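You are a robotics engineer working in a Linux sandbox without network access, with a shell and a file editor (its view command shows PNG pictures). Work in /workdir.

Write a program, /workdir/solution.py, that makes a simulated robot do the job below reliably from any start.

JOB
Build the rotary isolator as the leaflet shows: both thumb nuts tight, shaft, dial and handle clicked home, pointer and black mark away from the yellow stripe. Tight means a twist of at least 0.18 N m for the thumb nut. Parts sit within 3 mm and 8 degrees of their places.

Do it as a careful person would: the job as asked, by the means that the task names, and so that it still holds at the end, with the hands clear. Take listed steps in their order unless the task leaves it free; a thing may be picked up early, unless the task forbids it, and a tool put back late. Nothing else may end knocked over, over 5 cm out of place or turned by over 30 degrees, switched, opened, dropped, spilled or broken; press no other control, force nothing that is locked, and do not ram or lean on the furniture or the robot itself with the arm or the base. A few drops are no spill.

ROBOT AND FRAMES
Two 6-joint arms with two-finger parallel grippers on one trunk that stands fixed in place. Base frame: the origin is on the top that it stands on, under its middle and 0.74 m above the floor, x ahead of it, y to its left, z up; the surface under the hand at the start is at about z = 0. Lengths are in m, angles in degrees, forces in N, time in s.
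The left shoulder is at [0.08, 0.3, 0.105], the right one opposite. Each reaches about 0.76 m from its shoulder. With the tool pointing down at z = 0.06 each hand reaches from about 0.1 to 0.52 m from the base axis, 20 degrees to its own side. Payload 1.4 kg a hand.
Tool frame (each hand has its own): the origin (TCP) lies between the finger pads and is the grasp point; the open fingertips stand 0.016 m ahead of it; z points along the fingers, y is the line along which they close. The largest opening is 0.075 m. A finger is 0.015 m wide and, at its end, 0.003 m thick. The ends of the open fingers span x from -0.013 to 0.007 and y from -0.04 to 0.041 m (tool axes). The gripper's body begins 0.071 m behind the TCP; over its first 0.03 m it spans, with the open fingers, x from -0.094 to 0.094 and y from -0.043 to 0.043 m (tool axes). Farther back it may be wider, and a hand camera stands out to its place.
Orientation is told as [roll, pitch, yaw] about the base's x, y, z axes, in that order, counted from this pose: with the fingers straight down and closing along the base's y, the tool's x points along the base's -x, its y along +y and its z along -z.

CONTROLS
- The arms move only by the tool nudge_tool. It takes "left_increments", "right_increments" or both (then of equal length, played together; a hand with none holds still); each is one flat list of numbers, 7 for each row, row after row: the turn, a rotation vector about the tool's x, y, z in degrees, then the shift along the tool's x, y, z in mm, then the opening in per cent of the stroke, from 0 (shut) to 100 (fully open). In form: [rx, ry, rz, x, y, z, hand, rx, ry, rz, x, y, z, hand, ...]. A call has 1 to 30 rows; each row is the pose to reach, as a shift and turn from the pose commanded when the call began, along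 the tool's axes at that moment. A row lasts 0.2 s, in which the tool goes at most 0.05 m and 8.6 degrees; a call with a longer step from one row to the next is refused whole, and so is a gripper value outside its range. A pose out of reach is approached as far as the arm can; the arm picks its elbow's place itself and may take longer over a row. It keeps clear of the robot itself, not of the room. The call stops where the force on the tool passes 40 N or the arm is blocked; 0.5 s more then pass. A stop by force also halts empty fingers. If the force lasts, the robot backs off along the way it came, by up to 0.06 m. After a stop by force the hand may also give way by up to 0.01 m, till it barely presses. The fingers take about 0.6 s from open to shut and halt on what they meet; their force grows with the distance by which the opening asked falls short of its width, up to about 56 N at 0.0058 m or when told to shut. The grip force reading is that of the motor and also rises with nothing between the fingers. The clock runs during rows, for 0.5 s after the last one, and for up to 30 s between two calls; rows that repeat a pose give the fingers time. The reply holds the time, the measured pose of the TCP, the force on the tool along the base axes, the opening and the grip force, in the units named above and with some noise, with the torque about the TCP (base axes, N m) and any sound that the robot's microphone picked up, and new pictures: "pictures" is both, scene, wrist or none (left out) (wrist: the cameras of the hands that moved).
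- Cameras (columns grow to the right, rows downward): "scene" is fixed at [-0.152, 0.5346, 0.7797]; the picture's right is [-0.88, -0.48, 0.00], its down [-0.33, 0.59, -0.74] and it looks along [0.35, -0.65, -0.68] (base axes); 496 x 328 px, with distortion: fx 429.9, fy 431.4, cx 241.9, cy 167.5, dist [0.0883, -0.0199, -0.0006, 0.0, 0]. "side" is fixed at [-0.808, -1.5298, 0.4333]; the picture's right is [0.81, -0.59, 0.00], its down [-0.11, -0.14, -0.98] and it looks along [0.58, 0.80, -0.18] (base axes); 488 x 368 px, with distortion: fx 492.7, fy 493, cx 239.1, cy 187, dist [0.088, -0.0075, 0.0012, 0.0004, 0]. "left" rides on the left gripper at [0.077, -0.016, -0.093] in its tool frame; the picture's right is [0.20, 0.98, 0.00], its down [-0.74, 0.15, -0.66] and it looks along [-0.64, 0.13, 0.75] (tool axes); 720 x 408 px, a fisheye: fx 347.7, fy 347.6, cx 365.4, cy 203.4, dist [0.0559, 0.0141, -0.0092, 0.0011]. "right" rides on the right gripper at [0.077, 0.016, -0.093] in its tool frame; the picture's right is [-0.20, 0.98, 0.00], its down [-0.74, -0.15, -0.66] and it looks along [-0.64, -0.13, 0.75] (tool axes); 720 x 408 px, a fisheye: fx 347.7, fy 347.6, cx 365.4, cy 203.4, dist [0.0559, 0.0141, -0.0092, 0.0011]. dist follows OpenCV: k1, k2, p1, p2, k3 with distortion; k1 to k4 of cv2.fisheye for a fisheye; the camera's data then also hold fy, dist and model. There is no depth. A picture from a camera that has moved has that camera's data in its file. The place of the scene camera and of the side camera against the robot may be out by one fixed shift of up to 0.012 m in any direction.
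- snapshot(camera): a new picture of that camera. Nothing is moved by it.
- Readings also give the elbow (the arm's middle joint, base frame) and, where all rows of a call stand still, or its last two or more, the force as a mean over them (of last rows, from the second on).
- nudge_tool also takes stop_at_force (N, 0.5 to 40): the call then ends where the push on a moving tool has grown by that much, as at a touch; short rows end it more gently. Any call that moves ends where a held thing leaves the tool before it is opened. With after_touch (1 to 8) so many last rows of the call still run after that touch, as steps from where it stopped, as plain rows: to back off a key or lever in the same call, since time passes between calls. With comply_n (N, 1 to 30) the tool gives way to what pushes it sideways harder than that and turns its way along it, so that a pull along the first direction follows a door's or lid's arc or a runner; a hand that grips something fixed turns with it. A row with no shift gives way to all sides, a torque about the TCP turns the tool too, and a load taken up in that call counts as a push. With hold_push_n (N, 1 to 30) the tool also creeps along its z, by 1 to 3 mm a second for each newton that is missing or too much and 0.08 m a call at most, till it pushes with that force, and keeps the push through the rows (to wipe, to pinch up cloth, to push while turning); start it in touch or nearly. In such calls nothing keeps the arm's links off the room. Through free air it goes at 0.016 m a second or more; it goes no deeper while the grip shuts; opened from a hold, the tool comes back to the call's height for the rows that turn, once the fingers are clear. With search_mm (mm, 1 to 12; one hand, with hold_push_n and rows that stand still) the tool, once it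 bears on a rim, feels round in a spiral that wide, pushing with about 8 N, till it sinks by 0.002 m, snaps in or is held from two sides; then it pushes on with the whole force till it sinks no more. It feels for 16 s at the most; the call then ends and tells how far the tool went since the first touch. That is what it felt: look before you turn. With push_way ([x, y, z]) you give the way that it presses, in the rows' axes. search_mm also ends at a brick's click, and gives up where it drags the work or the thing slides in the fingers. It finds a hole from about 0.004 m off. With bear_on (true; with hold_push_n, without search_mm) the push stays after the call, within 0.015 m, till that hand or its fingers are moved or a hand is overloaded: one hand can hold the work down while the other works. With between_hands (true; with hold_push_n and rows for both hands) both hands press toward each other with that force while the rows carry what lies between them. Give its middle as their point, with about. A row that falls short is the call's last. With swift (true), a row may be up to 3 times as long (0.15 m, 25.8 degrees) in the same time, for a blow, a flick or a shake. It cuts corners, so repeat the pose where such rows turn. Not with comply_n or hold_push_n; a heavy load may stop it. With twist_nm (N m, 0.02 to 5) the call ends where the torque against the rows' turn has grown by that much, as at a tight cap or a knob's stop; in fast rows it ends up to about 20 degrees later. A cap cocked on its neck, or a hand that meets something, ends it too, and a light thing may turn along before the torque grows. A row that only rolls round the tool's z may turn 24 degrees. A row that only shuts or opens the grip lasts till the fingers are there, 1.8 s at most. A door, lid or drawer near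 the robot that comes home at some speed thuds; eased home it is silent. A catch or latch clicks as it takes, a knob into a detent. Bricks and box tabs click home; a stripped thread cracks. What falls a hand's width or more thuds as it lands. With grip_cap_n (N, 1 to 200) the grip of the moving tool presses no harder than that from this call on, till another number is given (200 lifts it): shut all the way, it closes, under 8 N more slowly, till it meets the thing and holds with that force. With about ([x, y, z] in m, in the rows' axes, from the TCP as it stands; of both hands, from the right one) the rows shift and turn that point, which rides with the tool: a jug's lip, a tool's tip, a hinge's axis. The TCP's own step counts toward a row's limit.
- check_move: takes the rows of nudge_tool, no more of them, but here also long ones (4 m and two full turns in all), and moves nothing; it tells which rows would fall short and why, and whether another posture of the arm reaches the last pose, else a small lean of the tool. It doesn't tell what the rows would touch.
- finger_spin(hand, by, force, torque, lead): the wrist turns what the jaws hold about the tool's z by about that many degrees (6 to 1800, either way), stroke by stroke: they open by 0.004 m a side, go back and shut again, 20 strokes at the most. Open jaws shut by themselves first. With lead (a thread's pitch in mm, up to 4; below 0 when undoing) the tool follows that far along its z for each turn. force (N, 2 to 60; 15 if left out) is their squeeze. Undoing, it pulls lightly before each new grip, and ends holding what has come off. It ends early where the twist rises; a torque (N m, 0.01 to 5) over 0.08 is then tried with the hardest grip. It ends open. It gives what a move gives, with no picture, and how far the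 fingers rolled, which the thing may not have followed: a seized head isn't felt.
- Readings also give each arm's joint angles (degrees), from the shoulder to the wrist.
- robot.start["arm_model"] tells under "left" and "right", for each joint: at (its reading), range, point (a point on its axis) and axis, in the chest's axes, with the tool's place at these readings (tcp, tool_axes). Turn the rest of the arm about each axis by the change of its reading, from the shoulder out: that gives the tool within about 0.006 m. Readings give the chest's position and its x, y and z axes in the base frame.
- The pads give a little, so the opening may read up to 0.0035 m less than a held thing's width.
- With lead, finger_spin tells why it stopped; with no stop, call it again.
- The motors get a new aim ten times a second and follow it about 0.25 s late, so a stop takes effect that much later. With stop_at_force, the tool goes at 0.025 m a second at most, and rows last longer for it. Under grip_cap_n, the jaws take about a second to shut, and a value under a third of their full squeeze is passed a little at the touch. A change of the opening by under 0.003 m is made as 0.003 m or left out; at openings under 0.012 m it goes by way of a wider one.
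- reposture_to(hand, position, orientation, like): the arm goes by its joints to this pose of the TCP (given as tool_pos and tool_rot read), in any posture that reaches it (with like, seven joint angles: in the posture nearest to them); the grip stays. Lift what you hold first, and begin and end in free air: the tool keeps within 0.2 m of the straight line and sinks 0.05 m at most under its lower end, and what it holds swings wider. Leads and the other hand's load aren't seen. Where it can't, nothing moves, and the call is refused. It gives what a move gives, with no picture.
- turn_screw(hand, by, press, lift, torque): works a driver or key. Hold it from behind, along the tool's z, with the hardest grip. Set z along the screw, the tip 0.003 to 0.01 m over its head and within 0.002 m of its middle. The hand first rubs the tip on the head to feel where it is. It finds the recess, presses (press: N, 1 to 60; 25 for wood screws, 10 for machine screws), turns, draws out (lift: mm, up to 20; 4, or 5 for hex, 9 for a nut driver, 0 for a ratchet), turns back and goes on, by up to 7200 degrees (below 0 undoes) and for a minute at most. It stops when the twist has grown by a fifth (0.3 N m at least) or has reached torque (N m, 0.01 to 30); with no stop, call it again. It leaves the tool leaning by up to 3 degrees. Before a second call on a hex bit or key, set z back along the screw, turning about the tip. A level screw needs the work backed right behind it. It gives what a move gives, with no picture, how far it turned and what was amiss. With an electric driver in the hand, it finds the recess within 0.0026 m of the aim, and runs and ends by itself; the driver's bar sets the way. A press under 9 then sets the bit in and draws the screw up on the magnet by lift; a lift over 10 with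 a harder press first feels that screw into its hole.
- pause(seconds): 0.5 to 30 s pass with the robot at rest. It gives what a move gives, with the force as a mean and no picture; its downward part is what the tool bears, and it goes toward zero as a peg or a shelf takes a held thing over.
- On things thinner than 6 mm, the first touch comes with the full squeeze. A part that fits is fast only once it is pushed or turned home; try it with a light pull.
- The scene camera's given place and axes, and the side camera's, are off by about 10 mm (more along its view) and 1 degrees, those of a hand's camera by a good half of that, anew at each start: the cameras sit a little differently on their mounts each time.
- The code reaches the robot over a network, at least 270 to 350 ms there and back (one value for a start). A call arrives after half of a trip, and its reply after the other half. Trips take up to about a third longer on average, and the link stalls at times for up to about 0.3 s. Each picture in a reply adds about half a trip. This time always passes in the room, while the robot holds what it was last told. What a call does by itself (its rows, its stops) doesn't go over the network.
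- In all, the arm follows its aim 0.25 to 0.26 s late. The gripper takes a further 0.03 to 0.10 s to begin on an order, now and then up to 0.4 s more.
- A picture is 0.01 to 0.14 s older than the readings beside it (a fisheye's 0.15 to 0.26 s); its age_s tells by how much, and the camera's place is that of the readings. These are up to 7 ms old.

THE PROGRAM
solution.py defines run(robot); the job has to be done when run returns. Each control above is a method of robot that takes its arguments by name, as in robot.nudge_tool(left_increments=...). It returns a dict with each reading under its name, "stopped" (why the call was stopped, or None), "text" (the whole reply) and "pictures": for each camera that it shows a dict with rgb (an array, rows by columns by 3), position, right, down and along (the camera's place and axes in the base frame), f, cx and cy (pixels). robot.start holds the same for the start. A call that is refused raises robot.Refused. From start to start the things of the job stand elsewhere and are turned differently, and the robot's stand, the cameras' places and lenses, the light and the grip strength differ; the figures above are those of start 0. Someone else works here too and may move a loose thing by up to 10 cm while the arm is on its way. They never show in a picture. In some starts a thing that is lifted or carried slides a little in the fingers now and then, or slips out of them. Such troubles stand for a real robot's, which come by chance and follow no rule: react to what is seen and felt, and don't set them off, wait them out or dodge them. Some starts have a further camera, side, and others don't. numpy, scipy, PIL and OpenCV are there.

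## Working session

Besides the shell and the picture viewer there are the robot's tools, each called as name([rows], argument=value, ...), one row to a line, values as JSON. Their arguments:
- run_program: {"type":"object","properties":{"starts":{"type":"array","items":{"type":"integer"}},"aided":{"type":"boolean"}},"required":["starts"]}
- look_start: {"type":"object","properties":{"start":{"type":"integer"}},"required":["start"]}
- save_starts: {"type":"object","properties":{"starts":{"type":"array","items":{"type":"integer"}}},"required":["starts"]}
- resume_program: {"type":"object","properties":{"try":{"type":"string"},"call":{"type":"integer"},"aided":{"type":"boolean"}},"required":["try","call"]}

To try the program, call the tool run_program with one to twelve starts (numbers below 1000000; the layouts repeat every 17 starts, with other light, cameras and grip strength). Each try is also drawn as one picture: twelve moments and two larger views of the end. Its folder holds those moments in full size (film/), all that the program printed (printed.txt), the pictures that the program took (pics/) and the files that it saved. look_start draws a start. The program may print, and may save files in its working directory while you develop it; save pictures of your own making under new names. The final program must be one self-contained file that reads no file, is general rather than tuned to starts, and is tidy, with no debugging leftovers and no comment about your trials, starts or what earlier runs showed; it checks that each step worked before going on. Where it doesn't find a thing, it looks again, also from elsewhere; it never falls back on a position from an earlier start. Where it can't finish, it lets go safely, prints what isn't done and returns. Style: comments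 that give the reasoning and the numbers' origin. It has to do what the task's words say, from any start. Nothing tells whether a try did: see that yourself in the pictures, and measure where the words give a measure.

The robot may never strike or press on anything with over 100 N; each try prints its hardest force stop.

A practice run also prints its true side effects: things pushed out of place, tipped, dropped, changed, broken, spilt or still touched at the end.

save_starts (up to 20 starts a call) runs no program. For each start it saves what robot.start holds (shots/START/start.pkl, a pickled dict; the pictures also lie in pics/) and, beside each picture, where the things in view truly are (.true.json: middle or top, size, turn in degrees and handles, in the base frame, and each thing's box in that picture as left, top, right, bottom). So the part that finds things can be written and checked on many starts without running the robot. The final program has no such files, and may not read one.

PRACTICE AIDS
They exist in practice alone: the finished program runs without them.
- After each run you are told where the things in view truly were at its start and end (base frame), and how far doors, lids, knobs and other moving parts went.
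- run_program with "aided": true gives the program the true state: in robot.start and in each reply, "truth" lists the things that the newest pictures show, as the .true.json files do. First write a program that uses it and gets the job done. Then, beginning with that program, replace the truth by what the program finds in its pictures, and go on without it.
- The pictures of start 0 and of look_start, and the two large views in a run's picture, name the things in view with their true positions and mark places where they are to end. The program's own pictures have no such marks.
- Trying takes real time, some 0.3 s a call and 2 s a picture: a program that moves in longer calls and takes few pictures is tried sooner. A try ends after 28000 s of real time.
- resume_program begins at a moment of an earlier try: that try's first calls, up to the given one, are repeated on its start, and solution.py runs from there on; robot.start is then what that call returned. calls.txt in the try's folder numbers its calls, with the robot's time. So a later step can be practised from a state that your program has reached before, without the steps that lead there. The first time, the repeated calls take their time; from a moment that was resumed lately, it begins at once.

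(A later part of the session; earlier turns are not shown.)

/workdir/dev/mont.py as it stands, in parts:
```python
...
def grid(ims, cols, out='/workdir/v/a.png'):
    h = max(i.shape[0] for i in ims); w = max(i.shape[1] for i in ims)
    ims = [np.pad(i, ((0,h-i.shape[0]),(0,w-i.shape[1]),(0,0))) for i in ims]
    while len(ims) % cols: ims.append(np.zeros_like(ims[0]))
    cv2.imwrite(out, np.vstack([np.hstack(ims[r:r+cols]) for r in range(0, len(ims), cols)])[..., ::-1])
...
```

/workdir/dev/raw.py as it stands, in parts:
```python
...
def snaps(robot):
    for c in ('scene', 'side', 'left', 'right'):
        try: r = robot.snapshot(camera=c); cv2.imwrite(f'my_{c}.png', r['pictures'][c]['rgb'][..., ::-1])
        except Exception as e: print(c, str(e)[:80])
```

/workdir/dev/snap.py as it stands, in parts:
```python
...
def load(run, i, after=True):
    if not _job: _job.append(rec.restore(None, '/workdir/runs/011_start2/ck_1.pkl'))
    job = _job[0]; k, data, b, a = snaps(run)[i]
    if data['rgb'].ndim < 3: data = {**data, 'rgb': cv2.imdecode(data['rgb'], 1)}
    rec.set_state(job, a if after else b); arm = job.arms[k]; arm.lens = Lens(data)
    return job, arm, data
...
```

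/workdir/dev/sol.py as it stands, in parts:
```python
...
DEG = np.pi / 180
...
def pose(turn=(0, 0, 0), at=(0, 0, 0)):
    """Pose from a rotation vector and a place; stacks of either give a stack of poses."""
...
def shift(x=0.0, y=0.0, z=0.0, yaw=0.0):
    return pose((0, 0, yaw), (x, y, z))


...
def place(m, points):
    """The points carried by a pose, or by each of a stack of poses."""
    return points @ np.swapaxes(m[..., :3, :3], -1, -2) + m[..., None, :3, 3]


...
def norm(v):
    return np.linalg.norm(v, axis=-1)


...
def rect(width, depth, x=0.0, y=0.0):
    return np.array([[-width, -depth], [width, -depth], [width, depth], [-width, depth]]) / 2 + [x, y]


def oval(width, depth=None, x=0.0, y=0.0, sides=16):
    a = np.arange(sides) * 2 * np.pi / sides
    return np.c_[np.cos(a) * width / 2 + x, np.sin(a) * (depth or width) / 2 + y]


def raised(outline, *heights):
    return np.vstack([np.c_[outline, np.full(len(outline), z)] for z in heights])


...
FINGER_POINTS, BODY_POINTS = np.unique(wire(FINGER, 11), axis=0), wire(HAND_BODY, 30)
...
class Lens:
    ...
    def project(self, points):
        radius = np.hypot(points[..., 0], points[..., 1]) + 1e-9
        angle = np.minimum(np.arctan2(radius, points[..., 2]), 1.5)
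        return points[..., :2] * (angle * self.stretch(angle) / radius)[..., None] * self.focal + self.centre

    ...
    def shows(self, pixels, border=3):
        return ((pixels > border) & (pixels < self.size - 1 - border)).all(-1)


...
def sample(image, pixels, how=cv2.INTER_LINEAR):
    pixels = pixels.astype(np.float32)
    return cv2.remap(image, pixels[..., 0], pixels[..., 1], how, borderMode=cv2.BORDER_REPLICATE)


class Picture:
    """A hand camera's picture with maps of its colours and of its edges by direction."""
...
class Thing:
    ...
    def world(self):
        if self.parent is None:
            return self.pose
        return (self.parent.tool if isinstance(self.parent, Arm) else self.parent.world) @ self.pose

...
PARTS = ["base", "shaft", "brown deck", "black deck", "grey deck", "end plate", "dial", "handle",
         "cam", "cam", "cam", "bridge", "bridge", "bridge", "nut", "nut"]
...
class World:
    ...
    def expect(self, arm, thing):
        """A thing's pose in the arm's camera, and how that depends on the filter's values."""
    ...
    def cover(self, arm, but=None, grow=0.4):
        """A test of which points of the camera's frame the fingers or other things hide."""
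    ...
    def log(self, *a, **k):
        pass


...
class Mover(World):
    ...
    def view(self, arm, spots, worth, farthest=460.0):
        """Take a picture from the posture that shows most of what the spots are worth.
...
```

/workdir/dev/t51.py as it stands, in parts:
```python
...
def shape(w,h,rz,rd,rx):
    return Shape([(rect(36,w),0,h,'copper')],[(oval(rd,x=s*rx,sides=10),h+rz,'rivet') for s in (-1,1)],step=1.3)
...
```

View /workdir/v/a.png

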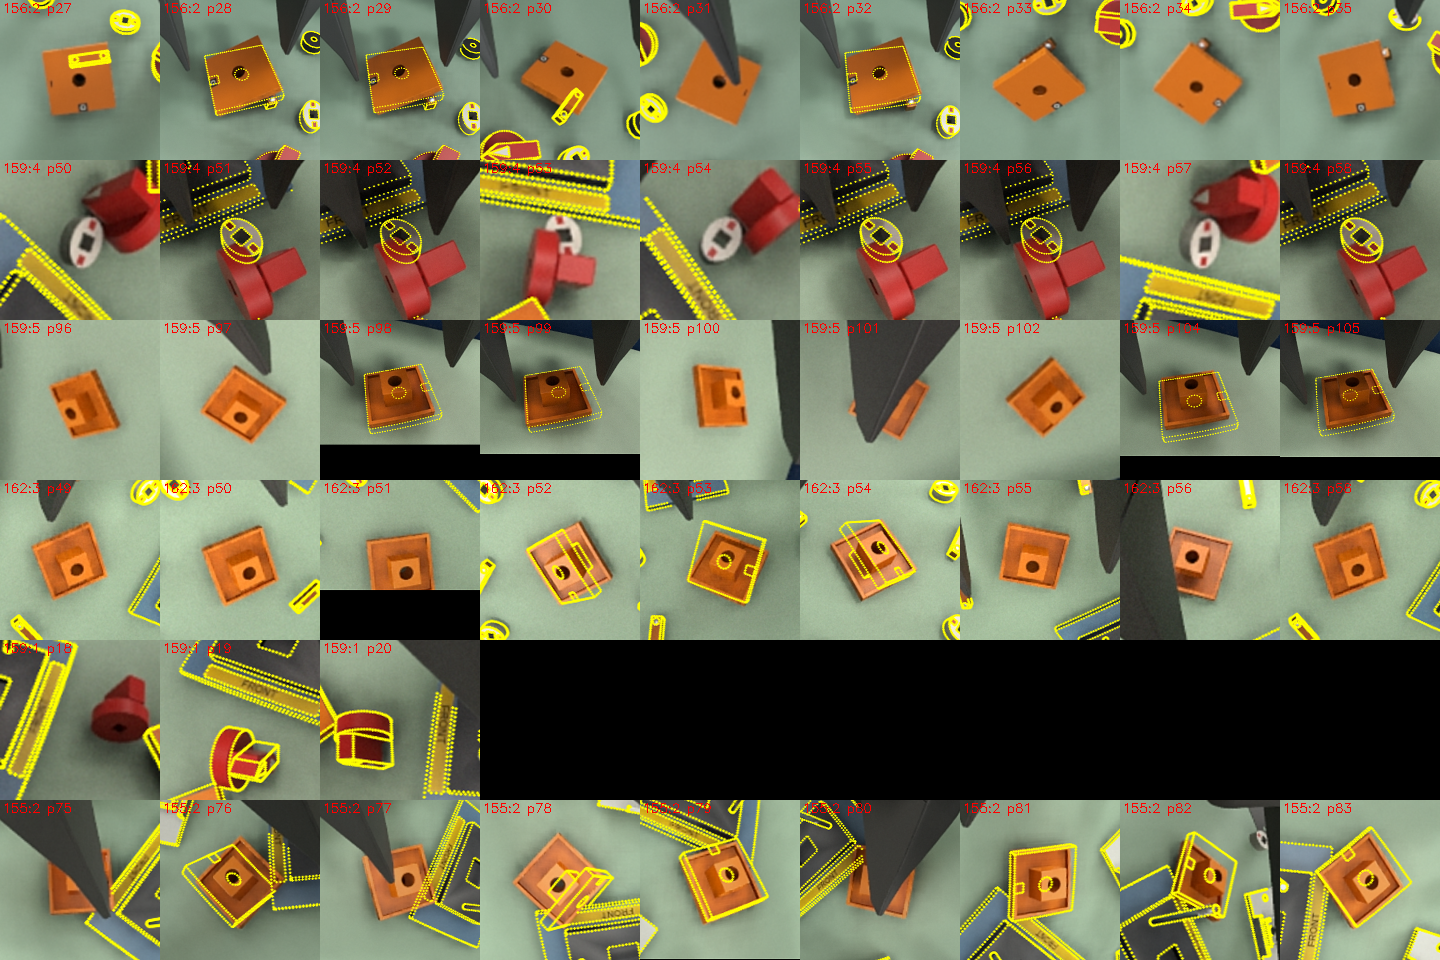

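```bash
cd /workdir; f() { echo == $1 $2; awk -v n=$2 '/^DROP/{p=($2==n)} p; /^RESULT/{p=0}' runs/054_start$1/dev.txt | grep -E "^(DROP|PICK|TROUBLE|RESULT|shut|move|  $3|  new $3)" | cut -c1-120 | head -$4; }; f 152 6 cam 30; f 155 4 nut 60;  f 151 3 nut 30; cd dev; python t92.py 054 152:6 155:4 158:3 156:5 159:1 151:3
```

```text
== 152 6
DROP 6 cam [ 432. -130.   52.] 0
  cam            r m=0.79 e=0.92 b=0.72 k=0.57 n=150 r=394 0.59 1.0
  new cam        r m=0.66 e=0.79 b=0.78 k=0.17 n=150 r=402 1.09 1.0 False [ 472. -157.    0.]
  new cam        r m=0.65 e=0.78 b=0.76 k=0.17 n=150 r=401 1.08 1.0 False [ 472. -157.    0.]
  new cam        r m=0.62 e=0.50 b=0.81 k=0.64 n=124 r=391 -0.02 0.0 False [ 472. -157.    0.]
  new cam        r m=0.56 e=0.53 b=0.88 k=0.18 n=152 r=402 0.95 1.0 False [ 472. -157.    0.]
  new cam        r m=0.63 e=0.49 b=0.84 k=0.67 n=122 r=391 -0.02 0.0 False [ 472. -157.    0.]
  new cam        r m=0.72 e=0.62 b=0.89 k=0.71 n=45 r=365 0.86 0.0 True [241. -31.   0.]
PICK cam 0 [ 471. -158.    6.] (0.0, 0, 30, 0, 0, 0)
  cam            r m=0.86 e=0.89 b=0.73 k=0.99 n=150 r=131 5.08 1.0
  cam            r m=0.62 e=0.62 b=0.92 k=0.18 n=148 r=162 1.6 0.99
  cam            r m=0.81 e=0.77 b=0.92 k=0.74 n=120 r=154 1.25 0.98
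TROUBLE  the cam can't be taken from this side
move  cam right (0, 20, 25, 0, 0, 0) 23.29 [ 409. -310.] -172.53
PICK cam 180 [ 470. -157.    6.] (0, 20, 25, 0, 0, 0)
  cam            r m=0.79 e=0.72 b=0.93 k=0.74 n=122 r=153 3.47 1.0
  cam            r m=0.95 e=0.96 b=0.91 k=0.99 n=96 r=101 2.72 0.64
  cam            r m=0.73 e=0.66 b=0.87 k=0.70 n=122 r=142 2.2 1.0
  cam            r m=0.60 e=0.56 b=0.87 k=0.28 n=150 r=148 1.52 1.0
TROUBLE  the right arm is at the end of its reach
PICK cam 0 [ 471. -158.    6.] (0.0, 0, 30, 0, 0, 0)
  cam            r m=0.86 e=0.88 b=0.73 k=0.99 n=150 r=130 2.23 1.0
  cam            r m=0.59 e=0.56 b=0.89 k=0.21 n=144 r=165 0.46 0.96
  cam            r m=0.75 e=0.68 b=0.89 k=0.71 n=116 r=158 0.47 0.95
TROUBLE  the cam can't be taken from this side
move  cam right (0.0, 0, 20, 0, 0, 0) 23.47 [ 397. -334.] -157.31
PICK cam 180 [ 470. -158.    6.] (0.0, 0, 20, 0, 0, 0)
  cam            r m=0.87 e=0.92 b=0.72 k=0.99 n=144 r=139 0.68 0.96
  cam            r m=0.76 e=0.70 b=0.89 k=0.71 n=122 r=155 2.83 1.0
  cam            r m=0.86 e=0.89 b=0.71 k=0.99 n=148 r=124 2.64 1.0
== 155 4
DROP 4 nut [ 359. -405.   51.] 1
  new nut        r m=0.65 e=0.78 b=0.56 k=0.45 n=162 r=298 1.05 -1.0 False [ 418. -430.    0.]
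  new nut        r m=0.65 e=0.78 b=0.56 k=0.45 n=162 r=298 1.05 -1.0 False [ 418. -430.    0.]
  new nut        r m=0.61 e=0.82 b=0.44 k=0.35 n=122 r=309 1.04 1.0 False [ 418. -430.    0.]
  new nut        r m=0.61 e=0.84 b=0.41 k=0.33 n=122 r=309 0.0 1.0 False [ 418. -430.    0.]
  new nut        r m=0.63 e=0.39 b=0.94 k=0.75 n=50 r=295 -0.12 0.0 False [ 454. -181.    0.]
  new nut        r m=0.70 e=0.53 b=0.93 k=0.75 n=53 r=295 0.55 0.0 False [ 454. -181.    0.]
  new nut        r m=0.61 e=0.40 b=0.90 k=0.72 n=40 r=305 0.0 1.0 False [ 454. -181.    0.]
  new nut        r m=0.61 e=0.41 b=0.88 k=0.71 n=45 r=306 0.0 1.0 False [ 454. -181.    0.]
  new nut        r m=0.49 e=0.24 b=0.80 k=0.64 n=128 r=297 -0.12 -1.0 False [ 454. -181.    0.]
  nut            r m=0.70 e=0.76 b=0.69 k=0.55 n=162 r=243 2.31 1.0
  nut            r m=0.60 e=0.71 b=0.53 k=0.42 n=162 r=277 1.85 1.0
  nut            r m=0.75 e=0.93 b=0.62 k=0.50 n=122 r=339 1.34 1.0
move  nut right (np.float64(0.0022458741085722538), 180, -35, 0, 0, 0) 6.72 [ 412. -211.] 96.71
PICK nut 179 [ 417. -437.    6.] (np.float64(0.0022458741085722538), 180, -35, 0, 0, 0)
  nut            r m=0.60 e=0.71 b=0.54 k=0.43 n=155 r=156 2.84 1.0
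  nut            r m=0.60 e=0.77 b=0.47 k=0.38 n=112 r=171 1.22 1.0
TROUBLE  the nut can't be taken from this side
PICK nut 0 [ 417. -437.    6.] (0.0, 210, 0, 0, 0, 0)
  nut            r m=0.56 e=0.71 b=0.45 k=0.36 n=117 r=167 18.47 1.0
  nut            r m=0.61 e=0.70 b=0.57 k=0.46 n=155 r=153 2.24 1.0
  nut            r m=0.75 e=0.91 b=0.63 k=0.51 n=122 r=360 4.61 1.0
TROUBLE  the nut can't be taken from this side
move  nut right (np.float64(-0.0037764680716515994), 0, 40, 0, 0, 0) 7.12 [ 280. -394.] 92.81
PICK nut 180 [ 417. -437.    7.] (np.float64(-0.0037764680716515994), 0, 40, 0, 0, 0)
  nut            r m=0.73 e=0.72 b=0.80 k=0.64 n=159 r=161 2.41 1.0
  nut            r m=0.73 e=0.70 b=0.82 k=0.66 n=154 r=144 9.56 1.0
TROUBLE  the fingers don't get down round the nut
move  nut right (np.float64(0.011691264171203503), 180, -35, 0, 0, 0) 8.33 [ 415. -289.] -90.8
PICK nut 179 [ 417. -437.    7.] (np.float64(0.011691264171203503), 180, -35, 0, 0, 0)
  nut            r m=0.60 e=0.69 b=0.56 k=0.45 n=150 r=160 2.84 1.0
  nut            r m=0.63 e=0.83 b=0.47 k=0.38 n=112 r=175 1.7 1.0
TROUBLE  the nut can't be taken from this side
move  nut right (0.0, 240, 0, 0, 0, 0) 1.93 [ 403. -439.] -112.94
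PICK nut 0 [ 417. -437.    6.] (0.0, 240, 0, 0, 0, 0)
  nut            r m=0.58 e=0.73 b=0.46 k=0.37 n=117 r=168 12.47 1.0
  nut            r m=0.61 e=0.69 b=0.58 k=0.46 n=155 r=154 2.15 1.0
TROUBLE  the nut can't be taken from this side
move  nut right (np.float64(-0.006629359023772541), 180, -40, 0, 0, 0) 10.64 [ 403. -460.] -115.15
PICK nut 180 [ 417. -437.    8.] (np.float64(-0.006629359023772541), 180, -40, 0, 0, 0)
  nut            r m=0.66 e=0.76 b=0.61 k=0.49 n=152 r=153 0.99 1.0
  nut            r m=0.60 e=0.71 b=0.53 k=0.42 n=152 r=145 1.17 1.0
shut  23.8 50.1
  nut            r m=0.51 e=0.57 b=0.48 k=0.38 n=106 r=128 0.17 0.73
TROUBLE  the nut can't be made out in the fingers
move  nut right (0, 0, 0, 0, 0, 0) 1.51 [ 382. -487.] -49.5
  nut            r m=0.61 e=0.61 b=0.68 k=0.54 n=99 r=129 0.36 0.72
  nut            r m=0.69 e=0.74 b=0.71 k=0.56 n=162 r=151 19.27 1.0
move  nut right (np.float64(1.499927793909663), 180, 0, 0, 0, 0) 14.6 [ 385. -469.] -132.61
PICK nut 91 [ 378. -478.   13.] (np.float64(1.499927793909663), 180, 0, 0, 0, 0)
  nut            r m=0.61 e=0.61 b=0.67 k=0.53 n=162 r=163 2.66 1.0
  nut            r m=0.62 e=0.62 b=0.67 k=0.54 n=162 r=144 1.53 1.0
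shut  23.0 49.8
  nut            r m=0.62 e=0.59 b=0.70 k=0.56 n=109 r=124 0.11 0.67
  nut            r m=0.59 e=0.59 b=0.64 k=0.51 n=109 r=124 0.01 0.67
  nut            r m=0.64 e=0.65 b=0.69 k=0.55 n=162 r=152 0.48 1.0
move  nut right (np.float64(1.4998551715410464), 180, -20, 0, 0, 0) 3.52 [ 418. -457.] 171.94
PICK nut 91 [ 386. -470.   13.] (np.float64(1.4998551715410464), 180, -20, 0, 0, 0)
  nut            r m=0.81 e=0.75 b=0.94 k=0.75 n=152 r=163 0.54 1.0
  nut            r m=0.76 e=0.67 b=0.92 k=0.73 n=152 r=148 5.34 1.0
== 151 3
DROP 3 nut [272. -23. 105.] 0
  new nut        r m=0.74 e=0.77 b=0.76 k=0.61 n=132 r=305 0.91 0.0 False [ 304. -301.    0.]
  new nut        r m=0.59 e=0.46 b=0.78 k=0.62 n=152 r=307 -0.12 0.0 False [ 304. -301.    0.]
  new nut        r m=0.61 e=0.53 b=0.76 k=0.61 n=136 r=322 0.78 0.0 False [ 349. -322.    0.]
  new nut        r m=0.61 e=0.53 b=0.76 k=0.61 n=146 r=328 0.87 0.0 False [ 349. -322.    0.]
  nut            r m=0.78 e=0.95 b=0.67 k=0.53 n=117 r=373 1.24 1.0
  new nut        r m=0.63 e=0.62 b=0.70 k=0.56 n=57 r=348 0.85 0.0 True [274. -79.   0.]
  new nut        r m=0.52 e=0.42 b=0.68 k=0.54 n=54 r=347 -0.02 0.0 True [274. -79.   0.]
  new nut        r m=0.57 e=0.43 b=0.76 k=0.61 n=112 r=343 -0.02 0.0 True [274. -79.   0.]
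  new nut        r m=0.51 e=0.38 b=0.70 k=0.56 n=117 r=331 0.0 1.0 True [269.55 -80.    16.  ]
  new nut        r m=0.50 e=0.42 b=0.64 k=0.51 n=111 r=346 0.0 1.0 True [269.55 -80.    16.  ]
  new nut        r m=0.55 e=0.72 b=0.42 k=0.34 n=144 r=344 0.79 0.0 True [139. -37.   0.]
  new nut        r m=0.62 e=0.82 b=0.45 k=0.36 n=116 r=340 0.96 0.0 True [139. -37.   0.]
  new nut        r m=0.37 e=0.37 b=0.42 k=0.33 n=92 r=344 -0.02 -1.0 True [139. -37.   0.]
  new nut        r m=0.38 e=0.37 b=0.42 k=0.33 n=92 r=344 -0.02 -1.0 True [139. -37.   0.]
  new nut        r m=0.40 e=0.45 b=0.38 k=0.30 n=122 r=330 0.0 1.0 True [140.97 -40.    16.  ]
  new nut        r m=0.39 e=0.43 b=0.37 k=0.29 n=117 r=333 0.0 1.0 True [140.97 -40.    16.  ]
  new nut        r m=0.54 e=0.68 b=0.44 k=0.35 n=127 r=337 0.78 0.0 True [136. -64.   0.]
  new nut        r m=0.60 e=0.78 b=0.44 k=0.35 n=144 r=338 0.94 0.0 True [136. -64.   0.]
  new nut        r m=0.41 e=0.48 b=0.37 k=0.29 n=117 r=337 0.0 1.0 True [138.11 -65.71  16.  ]
  new nut        r m=0.44 e=0.54 b=0.36 k=0.29 n=107 r=333 0.0 1.0 True [138.11 -65.71  16.  ]
  nut            r m=0.65 e=0.92 b=0.41 k=0.33 n=116 r=282 0.88 0.95
  new nut        r m=0.54 e=0.23 b=0.93 k=0.74 n=122 r=229 0.0 1.0 True [301.24 -19.09  16.  ]
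  new nut        r m=0.53 e=0.20 b=0.94 k=0.75 n=108 r=259 0.0 1.0 True [301.24 -19.09  16.  ]
  new nut        r m=0.58 e=0.44 b=0.79 k=0.63 n=116 r=255 -0.02 0.0 True [ 172. -100.    0.]
  new nut        r m=0.69 e=0.56 b=0.89 k=0.71 n=117 r=251 1.03 0.0 True [ 172. -100.    0.]
  new nut        r m=0.56 e=0.28 b=0.91 k=0.73 n=105 r=268 0.0 1.0 True [ 172. -100.    0.]
  new nut        r m=0.56 e=0.28 b=0.91 k=0.73 n=73 r=273 0.0 1.0 True [ 172. -100.    0.]
  new nut        r m=0.53 e=0.23 b=0.90 k=0.72 n=90 r=256 -0.02 -1.0 True [ 172. -100.    0.]
  new nut        r m=0.54 e=0.29 b=0.86 k=0.69 n=117 r=217 0.0 1.0 True [ 177.84 -100.42   16.  ]
```

View /workdir/v/a.png

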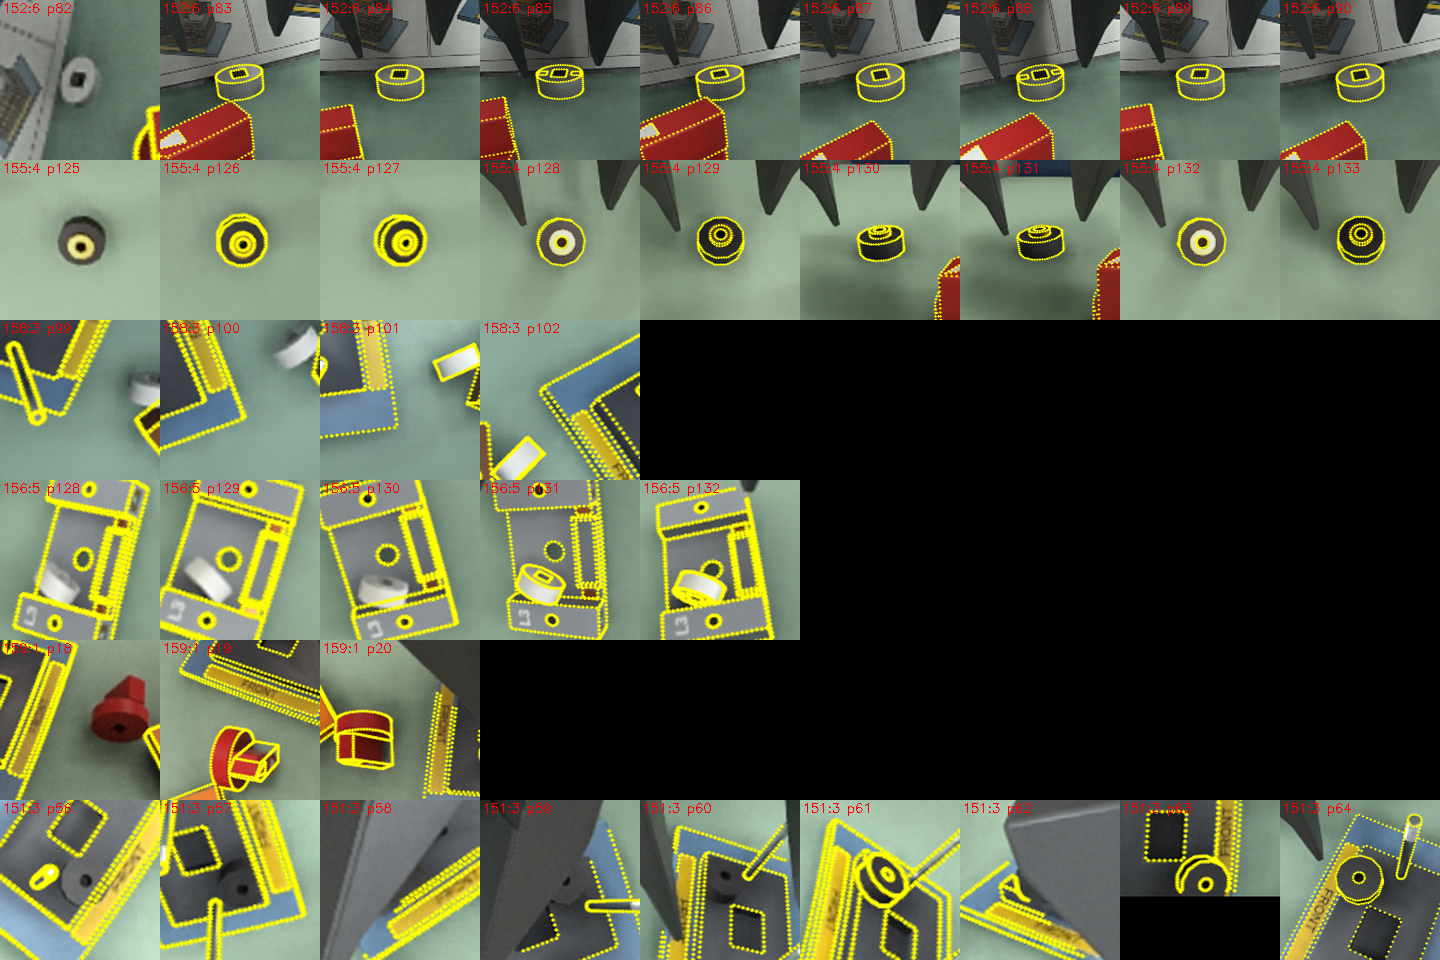

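```bash
cd /workdir; grep -n -B12 -A6 "stopped" runs/054_start154/dev.txt | grep -vE "^[0-9]+-  (new|[a-z])" | cut -c1-170 | head -50; grep -E "TROUBLE" runs/054_start153/dev.txt | head; cd dev; export OMP_NUM_THREADS=1; cat > t88.py <<'EOF'
"""contrast on top of loose cams and nuts"""
import glob, sys, snap, rec, mont, pickle
from sol import *
PTS = {'cam': (np.vstack([rect(1.4, 1.6, 0, y) for y in (-9.4, 9.4)]), np.vstack([rect(0.6, 5, x, 0) for x in (-6.8, 6.8)])), 'nut': (oval(9.3, sides=12), oval(19, sides=12))}
out = []
for d in sorted(glob.glob('/workdir/runs/05[34]_*'))[int(sys.argv[1])::2]:
    run = d.split('/')[-1]
    for i, (k, data, b, a) in enumerate(snap.snaps(run)):
        idx = [j for j in range(16) if PARTS[j] in PTS and a['things'][j][1] is None and a['things'][j][0] is not None and a['things'][j][2] > b['things'][j][2] and abs(a['things'][j][0][2, 2]) > 0.9]
        if not idx or i < 8: continue
        job, arm, data = snap.load(run, i); pic = None
        for j in idx:
            t = job.things[j]; view = job.expect(arm, t)[0]; v = []
            if norm(view[:3, 3]) > 260: continue
            pic = pic or Picture(data)
            for pts in PTS[t.kind]:
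                p = place(view, raised(pts, t.shape.top * (t.pose[2, 2] > 0))); px = arm.lens.project(p); ok = arm.lens.shows(px) & ~job.cover(arm, t)(p)
                if ok.sum() >= 4: v.append(sample(pic.colours.astype(np.float32), px[ok][None])[0])
            if len(v) < 2: continue
            c = np.percentile(norm((v[0] - np.median(v[1], 0)) * [1, 1, 0.3]), 75)
            u, w = px.mean(0).astype(int); r = int(20 * 348 / norm(p[0])); im = np.pad(data['rgb'], ((300, 300), (300, 300), (0, 0)))[w + 300 - r:w + 300 + r, u + 300 - r:u + 300 + r]
            out.append((t.kind, run, i, j, norm(p[0]), c, cv2.resize(im, (70, 70))))
pickle.dump(out, open(f'/tmp/top{sys.argv[1]}.pkl', 'wb'))
EOF
(timeout 400 python t88.py 0 & timeout 400 python t88.py 1; wait); cat > t89.py <<'EOF'
import pickle, numpy as np, cv2, mont
o = pickle.load(open('/tmp/top0.pkl','rb')) + pickle.load(open('/tmp/top1.pkl','rb')); ims = []
for kind in ('cam', 'nut'):
    a = sorted([x for x in o if x[0] == kind], key=lambda x: x[5]); k = sum(x[5] < 0.25 for x in a); print(kind, len(a), k)
    for x in a[max(k - 30, 0):][:60]:
        im = np.ascontiguousarray(x[6]); cv2.putText(im, f"{x[5]:.2f} {x[4]:.0f}", (0, 9), 0, 0.33, (255, 0, 0), 1); ims.append(im)
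mont.grid(ims, 20)
EOF
python t89.py
```

```text
545-held  [ -7.01  -0.1   13.4    1.49 110.72   0.42]
546-check  every row is in reach
547-PIC 43 call 124
552-held  [ -6.94  -0.1   13.35   2.08 110.88   1.08]
553-settle  2.76 [-2.47 -1.39 -0.37  0.68 -0.31  0.88]
554:CALL 126 368.2 stopped in row 6 (right hand): the force on the tool passed its limit at 40 N (the readings are from after the stop); the commanded pose is 
555:sink  [-2.89 -1.75  2.83] [-2.5  2.  16.6] stopped in row 6 (ri
556-held  [ -6.94  -0.1   13.35   2.08 110.88   1.08]
557-PIC 44 call 128
TROUBLE2 the right arm was stopped: stopped in row 6 (right hand): the held thing left the tool; the commanded pose is now the measured one
cam 728 53
nut 450 429
```

View /workdir/v/a.png

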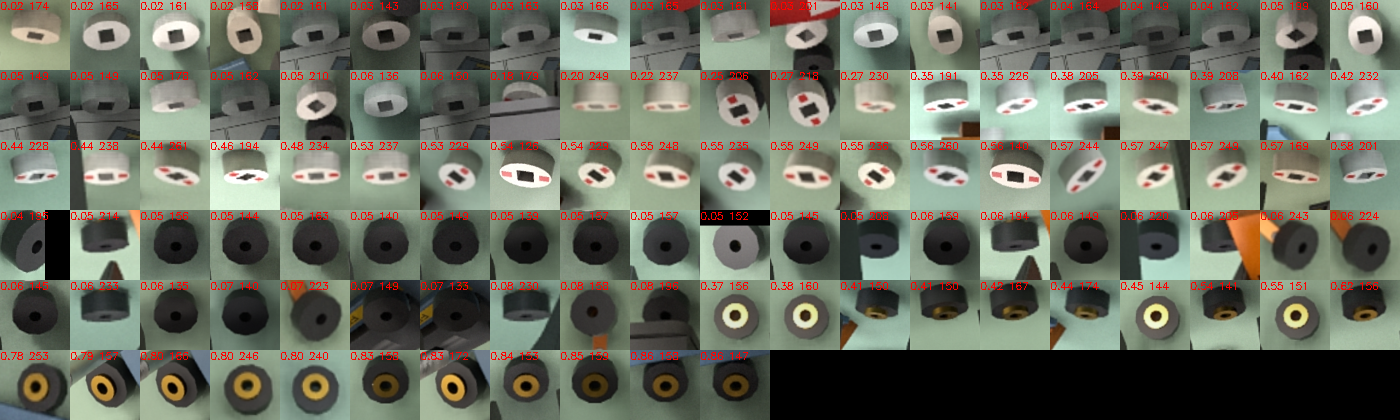

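```bash
cd /workdir/dev; export OMP_NUM_THREADS=1; sed -n '500,575p' ../runs/054_start154/dev.txt | grep -vE "^  (new|[a-z])" | cut -c1-150; cat > t93.py <<'EOF'
import sys, pickle, snap, rec, glob
from sol import *
for d in sorted(glob.glob('/workdir/runs/054_*')):
    run = d.split('/')[-1]; log = pickle.load(open(d + '/log.pkl', 'rb')); pic = 0; out = []; prev = ''
    calls = {}
    for l in open(d + '/dev.txt'):
        if l.startswith('PIC '): pic, call = int(l.split()[1]), int(l.split()[3])
        if l.startswith('sink'):
            job, arm, data = snap.load(run, pic); t = arm.held
            if t is None or t.world[2, 2] > 0.95: continue
            T = shift(z=-place(t.world, t.shape.corners)[:, 2].min()) @ arm.tool
            f = FINGER_POINTS + [0, arm.opening / 2, 0]; f = np.vstack([f, f * [1, -1, 1]]); heel = f[f[:, 2] < -30]; tip = f[f[:, 2] > 0]
            print(run[4:], t.kind, 'tilt', round(np.arccos(t.world[2, 2]) / DEG), 'lean', round(np.arcsin(T[2, 0]) / DEG), 'tip/heel/body', [round(place(T, p)[:, 2].min(), 1) for p in (tip, heel, BODY_POINTS)], l.strip()[5:75])
EOF
python t93.py | sed 's/np.float64//g'
```

```text
PIC 37 call 104
slides  [0.68 0.63 0.63]
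held  [  0.09  -0.02  10.48  -7.96  33.95 -28.96]
check  every row is in reach
PIC 38 call 107
held  [  0.16   0.    10.34  -8.05  33.92 -28.98]
settle  2.53 [ 2.28 -0.52  0.34  0.42  0.97  0.29]
settle  1.4 [ 1.08  1.15 -0.96 -0.22 -0.01  0.22]
sink  [-1.17 -0.46  1.47] [ 1.5 -1.4  0.8] None
held  [  0.16   0.    10.34  -8.05  33.92 -28.98]
sink  [-1.47 -0.05  0.57] [ 1.5 -4.1  5.4] None
held  [  0.16   0.    10.34  -8.05  33.92 -28.98]
PIC 39 call 113
move  nut right (np.float64(1.4999761020864737), 0, 20, 0, 0, 0) 3.39 [ 295. -436.] -152.85
PICK nut 90 [ 279. -383.   14.] (np.float64(1.4999761020864737), 0, 20, 0, 0, 0)
check  every row is in reach
PIC 40 call 115
check  every row is in reach
settle  1.25 [ 1.17 -0.86  1.44  0.38 -0.07 -0.24]
PIC 41 call 118
settle  2.08 [-1.28 -1.46 -0.35  0.44 -0.18  0.27]
settle  0.68 [ 0.56  0.3   1.02 -0.09 -0.12 -0.1 ]
shut  24.4 49.7
PIC 42 call 122
slides  [0.79 0.72 0.72]
held  [ -7.01  -0.1   13.4    1.49 110.72   0.42]
check  every row is in reach
PIC 43 call 124
held  [ -6.94  -0.1   13.35   2.08 110.88   1.08]
settle  2.76 [-2.47 -1.39 -0.37  0.68 -0.31  0.88]
CALL 126 368.2 stopped in row 6 (right hand): the force on the tool passed its limit at 40 N (the readings are from after the stop); the commanded pos
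sink  [-2.89 -1.75  2.83] [-2.5  2.  16.6] stopped in row 6 (ri
held  [ -6.94  -0.1   13.35   2.08 110.88   1.08]
PIC 44 call 128
fetch  nut ((0.0, 210, 0, 0, 0, 0), np.float64(0.9))
PICK nut 0 [ 283. -452.    7.] (0.0, 210, 0, 0, 0, 0)
check  every row is in reach
PIC 45 call 130
check  every row is in reach
settle  2.61 [ 1.18 -2.1  -1.26  0.53 -0.07  0.18]
settle  0.86 [ 0.64  0.5   0.38 -0.06 -0.05  0.18]
PIC 46 call 134
settle  0.83 [-0.66 -0.04 -0.42  0.13  0.01  0.7 ]
settle  0.52 [-0.2  -0.45 -0.33  0.03  0.03 -0.09]
start151 cam tilt 35 lean 33 tip/heel/body [(-0.3), (13.1), (23.7)]  [ 0.36 -0.85  1.59] [-1.5  1.   2.8] None
start151 cam tilt 35 lean 33 tip/heel/body [(-0.3), (13.1), (23.7)]  [ 0.36 -1.14  1.38] [-0.7  0.6  4.4] None
start151 cam tilt 35 lean 33 tip/heel/body [(-0.3), (13.1), (23.7)]  [ 0.67 -1.71  0.88] [-0.5  2.4  5.2] None
start151 cam tilt 107 lean 38 tip/heel/body [(0.3), (4.2), (14.2)]  [-0.02  0.07  1.71] [2.7 3.2 5.8] None
start151 cam tilt 35 lean -37 tip/heel/body [(4.1), (44.5), (26.6)]  [ 0.67 -1.63  1.36] [0.2 0.1 0. ] None
start151 cam tilt 35 lean -37 tip/heel/body [(4.1), (44.5), (26.6)]  [ 0.39 -1.51  0.55] [-0.1  0.6  2.8] None
start152 handle tilt 45 lean 37 tip/heel/body [(8.0), (14.1), (24.4)]  [ 0.29 -0.06  0.51] [-1.5  0.3  1.5] None
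start152 cam tilt 180 lean -10 tip/heel/body [(3.0), (53.6), (85.4)]  [-0.84 -0.3   0.77] [1.2 1.  7.4] None
start152 cam tilt 105 lean 40 tip/heel/body [(-0.4), (-0.8), (8.6)]  [1.27 1.89 7.27] [ 9.9  3.1 23.4] None
start154 nut tilt 179 lean 0 tip/heel/body [(4.0), (51.4), (91.0)]  [ 1.92 -0.41  0.7 ] [ 1.3 -1.8  7.2] None
start154 nut tilt 105 lean 40 tip/heel/body [(6.3), (6.7), (16.5)]  [-1.17 -0.46  1.47] [ 1.5 -1.4  0.8] None
start154 nut tilt 105 lean 40 tip/heel/body [(6.3), (6.7), (16.5)]  [-1.47 -0.05  0.57] [ 1.5 -4.1  5.4] None
start154 nut tilt 35 lean 35 tip/heel/body [(-0.9), (2.5), (11.4)]  [-2.89 -1.75  2.83] [-2.5  2.  16.6] stopped in row 6 (ri
start155 cam tilt 179 lean 0 tip/heel/body [(2.7), (50.2), (90.1)]  [ 0.04 -0.08  1.49] [-2.1  2.2 10.2] None
start155 cam tilt 105 lean 39 tip/heel/body [(1.0), (3.1), (12.9)]  [-0.2   1.16  1.75] [-0.4  5.3 11.6] None
start155 cam tilt 35 lean -35 tip/heel/body [(3.4), (43.8), (28.6)]  [ 0.57 -0.53  0.84] [-0.6  0.2  1.2] None
start155 handle tilt 123 lean 0 tip/heel/body [(13.6), (61.0), (100.9)]  [ 0.26 -0.95  0.97] [-0.3 -0.3  1.1] None
start155 handle tilt 46 lean -43 tip/heel/body [(9.5), (46.1), (16.1)]  [-0.8   1.07  0.41] [-3.1  0.4  1.8] None
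start155 nut tilt 105 lean -36 tip/heel/body [(6.6), (48.0), (32.1)]  [0.72 0.58 1.7 ] [-0.9  1.6  7.6] None
start155 nut tilt 90 lean 1 tip/heel/body [(5.6), (51.8), (90.5)]  [ 1.44 -0.81  2.05] [ 0.1 -0.8  1. ] None
start155 nut tilt 90 lean 1 tip/heel/body [(5.6), (51.8), (90.5)]  [ 1.44 -0.59  1.54] [ 0.4 -0.9  1.8] None
start155 nut tilt 90 lean 1 tip/heel/body [(5.6), (51.8), (90.5)]  [ 1.06 -0.61  0.42] [ 0.2 -1.6  3.2] None
start155 nut tilt 35 lean -35 tip/heel/body [(2.4), (43.8), (28.6)]  [-0.75  0.23  0.35] [-3.6  1.8 -0.2] None
start157 cam tilt 35 lean -34 tip/heel/body [(1.3), (42.7), (28.9)]  [1.47 2.14 1.54] [ 1.4 -0.6  1.3] None
start157 cam tilt 35 lean -34 tip/heel/body [(1.3), (42.7), (28.9)]  [2.27 1.64 0.64] [-0.6  0.6  1. ] None
start157 handle tilt 124 lean -10 tip/heel/body [(7.8), (53.4), (84.6)]  [-1.01 -0.26  1.52] [-0.4 -0.2  3.7] None
start157 handle tilt 124 lean -10 tip/heel/body [(7.8), (53.4), (84.6)]  [-0.81  0.24  0.82] [-2.  -0.6  9.9] None
start157 handle tilt 125 lean -1 tip/heel/body [(13.1), (61.2), (100.3)]  [-0.17 -0.35  1.01] [-1.4 -1.2  4.4] None
start157 handle tilt 125 lean -1 tip/heel/body [(13.1), (61.2), (100.3)]  [-0.37 -0.85  0.19] [0.  1.2 8.3] None
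start157 handle tilt 45 lean 42 tip/heel/body [(7.0), (3.3), (12.8)]  [2.44 1.98 3.43] [-1.   0.7  3.1] stopped in row 6 (ri
start157 handle tilt 45 lean 42 tip/heel/body [(7.0), (3.3), (12.8)]  [0.06 1.79 2.41] [ 5.8  5.4 15.3] None
start160 cam tilt 35 lean 19 tip/heel/body [(0.4), (30.5), (52.7)]  [-0.77  0.2   2.29] [1.1 3.1 4.5] None
start160 cam tilt 35 lean 19 tip/heel/body [(0.4), (30.5), (52.7)]  [-1.18 -0.19  1.96] [1.3 0.7 6. ] None
start160 cam tilt 104 lean 41 tip/heel/body [(1.9), (1.4), (11.2)]  [0.49 1.01 3.27] [-0.4  3.6 11.6] None
start160 cam tilt 36 lean 32 tip/heel/body [(1.1), (17.2), (28.1)]  [-0.79  0.29  1.41] [4.1 1.2 0.1] None
start160 cam tilt 36 lean 32 tip/heel/body [(1.1), (17.2), (28.1)]  [-1.51  0.52  1.34] [0.7 0.3 0.6] None
start160 cam tilt 36 lean 32 tip/heel/body [(1.1), (17.2), (28.1)]  [-1.5   0.62  1.26] [1.7 0.8 0.2] None
start160 cam tilt 36 lean 32 tip/heel/body [(1.1), (17.2), (28.1)]  [-2.    0.82  0.83] [ 3.3 -0.9  3.1] None
start160 handle tilt 125 lean -33 tip/heel/body [(10.6), (51.2), (39.9)]  [-0.01  0.41  1.34] [-0.2 -4.7 11. ] None
start160 handle tilt 46 lean -44 tip/heel/body [(8.5), (44.0), (13.6)]  [ 0.68 -0.71  0.47] [-0.6 -0.6  1.8] None
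start160 nut tilt 105 lean 34 tip/heel/body [(5.1), (17.2), (27.9)]  [ 0.65 -0.3   0.37] [1.  0.9 0.9] None
start160 nut tilt 36 lean -33 tip/heel/body [(2.1), (44.1), (33.0)]  [-0.01 -0.37  0.05] [ 0.9 -0.4  1. ] None
start161 cam tilt 179 lean -1 tip/heel/body [(4.1), (52.2), (91.3)]  [0.61 0.03 1.9 ] [ 1.  -1.1  6.3] None
start161 cam tilt 106 lean 35 tip/heel/body [(1.1), (11.0), (21.5)]  [-1.4  -0.24  1.45] [1.3 0.6 3.4] None
start161 cam tilt 106 lean 35 tip/heel/body [(1.1), (11.0), (21.5)]  [-2.57 -0.49  1.04] [1.6 1.2 4.3] None
start161 cam tilt 106 lean 35 tip/heel/body [(1.1), (11.0), (21.5)]  [-3.12 -0.72  1.16] [-0.3  2.2  4.9] None
start161 cam tilt 106 lean 35 tip/heel/body [(1.1), (11.0), (21.5)]  [-3.58 -0.93  0.77] [0.7 2.  7.4] None
start161 cam tilt 35 lean -34 tip/heel/body [(1.7), (43.4), (30.6)]  [-0.19  0.35  0.3 ] [-4.7  1.8  7.7] None
start161 nut tilt 90 lean -1 tip/heel/body [(4.1), (51.3), (89.9)]  [-0.9  -0.31  0.65] [-0.9 -0.5  1.1] None
start161 nut tilt 35 lean -35 tip/heel/body [(4.6), (46.1), (30.5)]  [-0.15  0.36 -0.16] [-6.  -2.1  8.8] None
start161 handle tilt 125 lean 0 tip/heel/body [(8.7), (52.5), (90.1)]  [0.02 0.   1.74] [ 3.6 -1.1  3.4] None
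start161 handle tilt 125 lean 0 tip/heel/body [(8.7), (52.5), (90.1)]  [-0.29  0.12  1.35] [ 3.1 -2.2  6.4] None
start161 handle tilt 45 lean -45 tip/heel/body [(5.9), (39.5), (6.8)]  [-1.07  1.03  0.33] [0.  0.6 1.1] None
```

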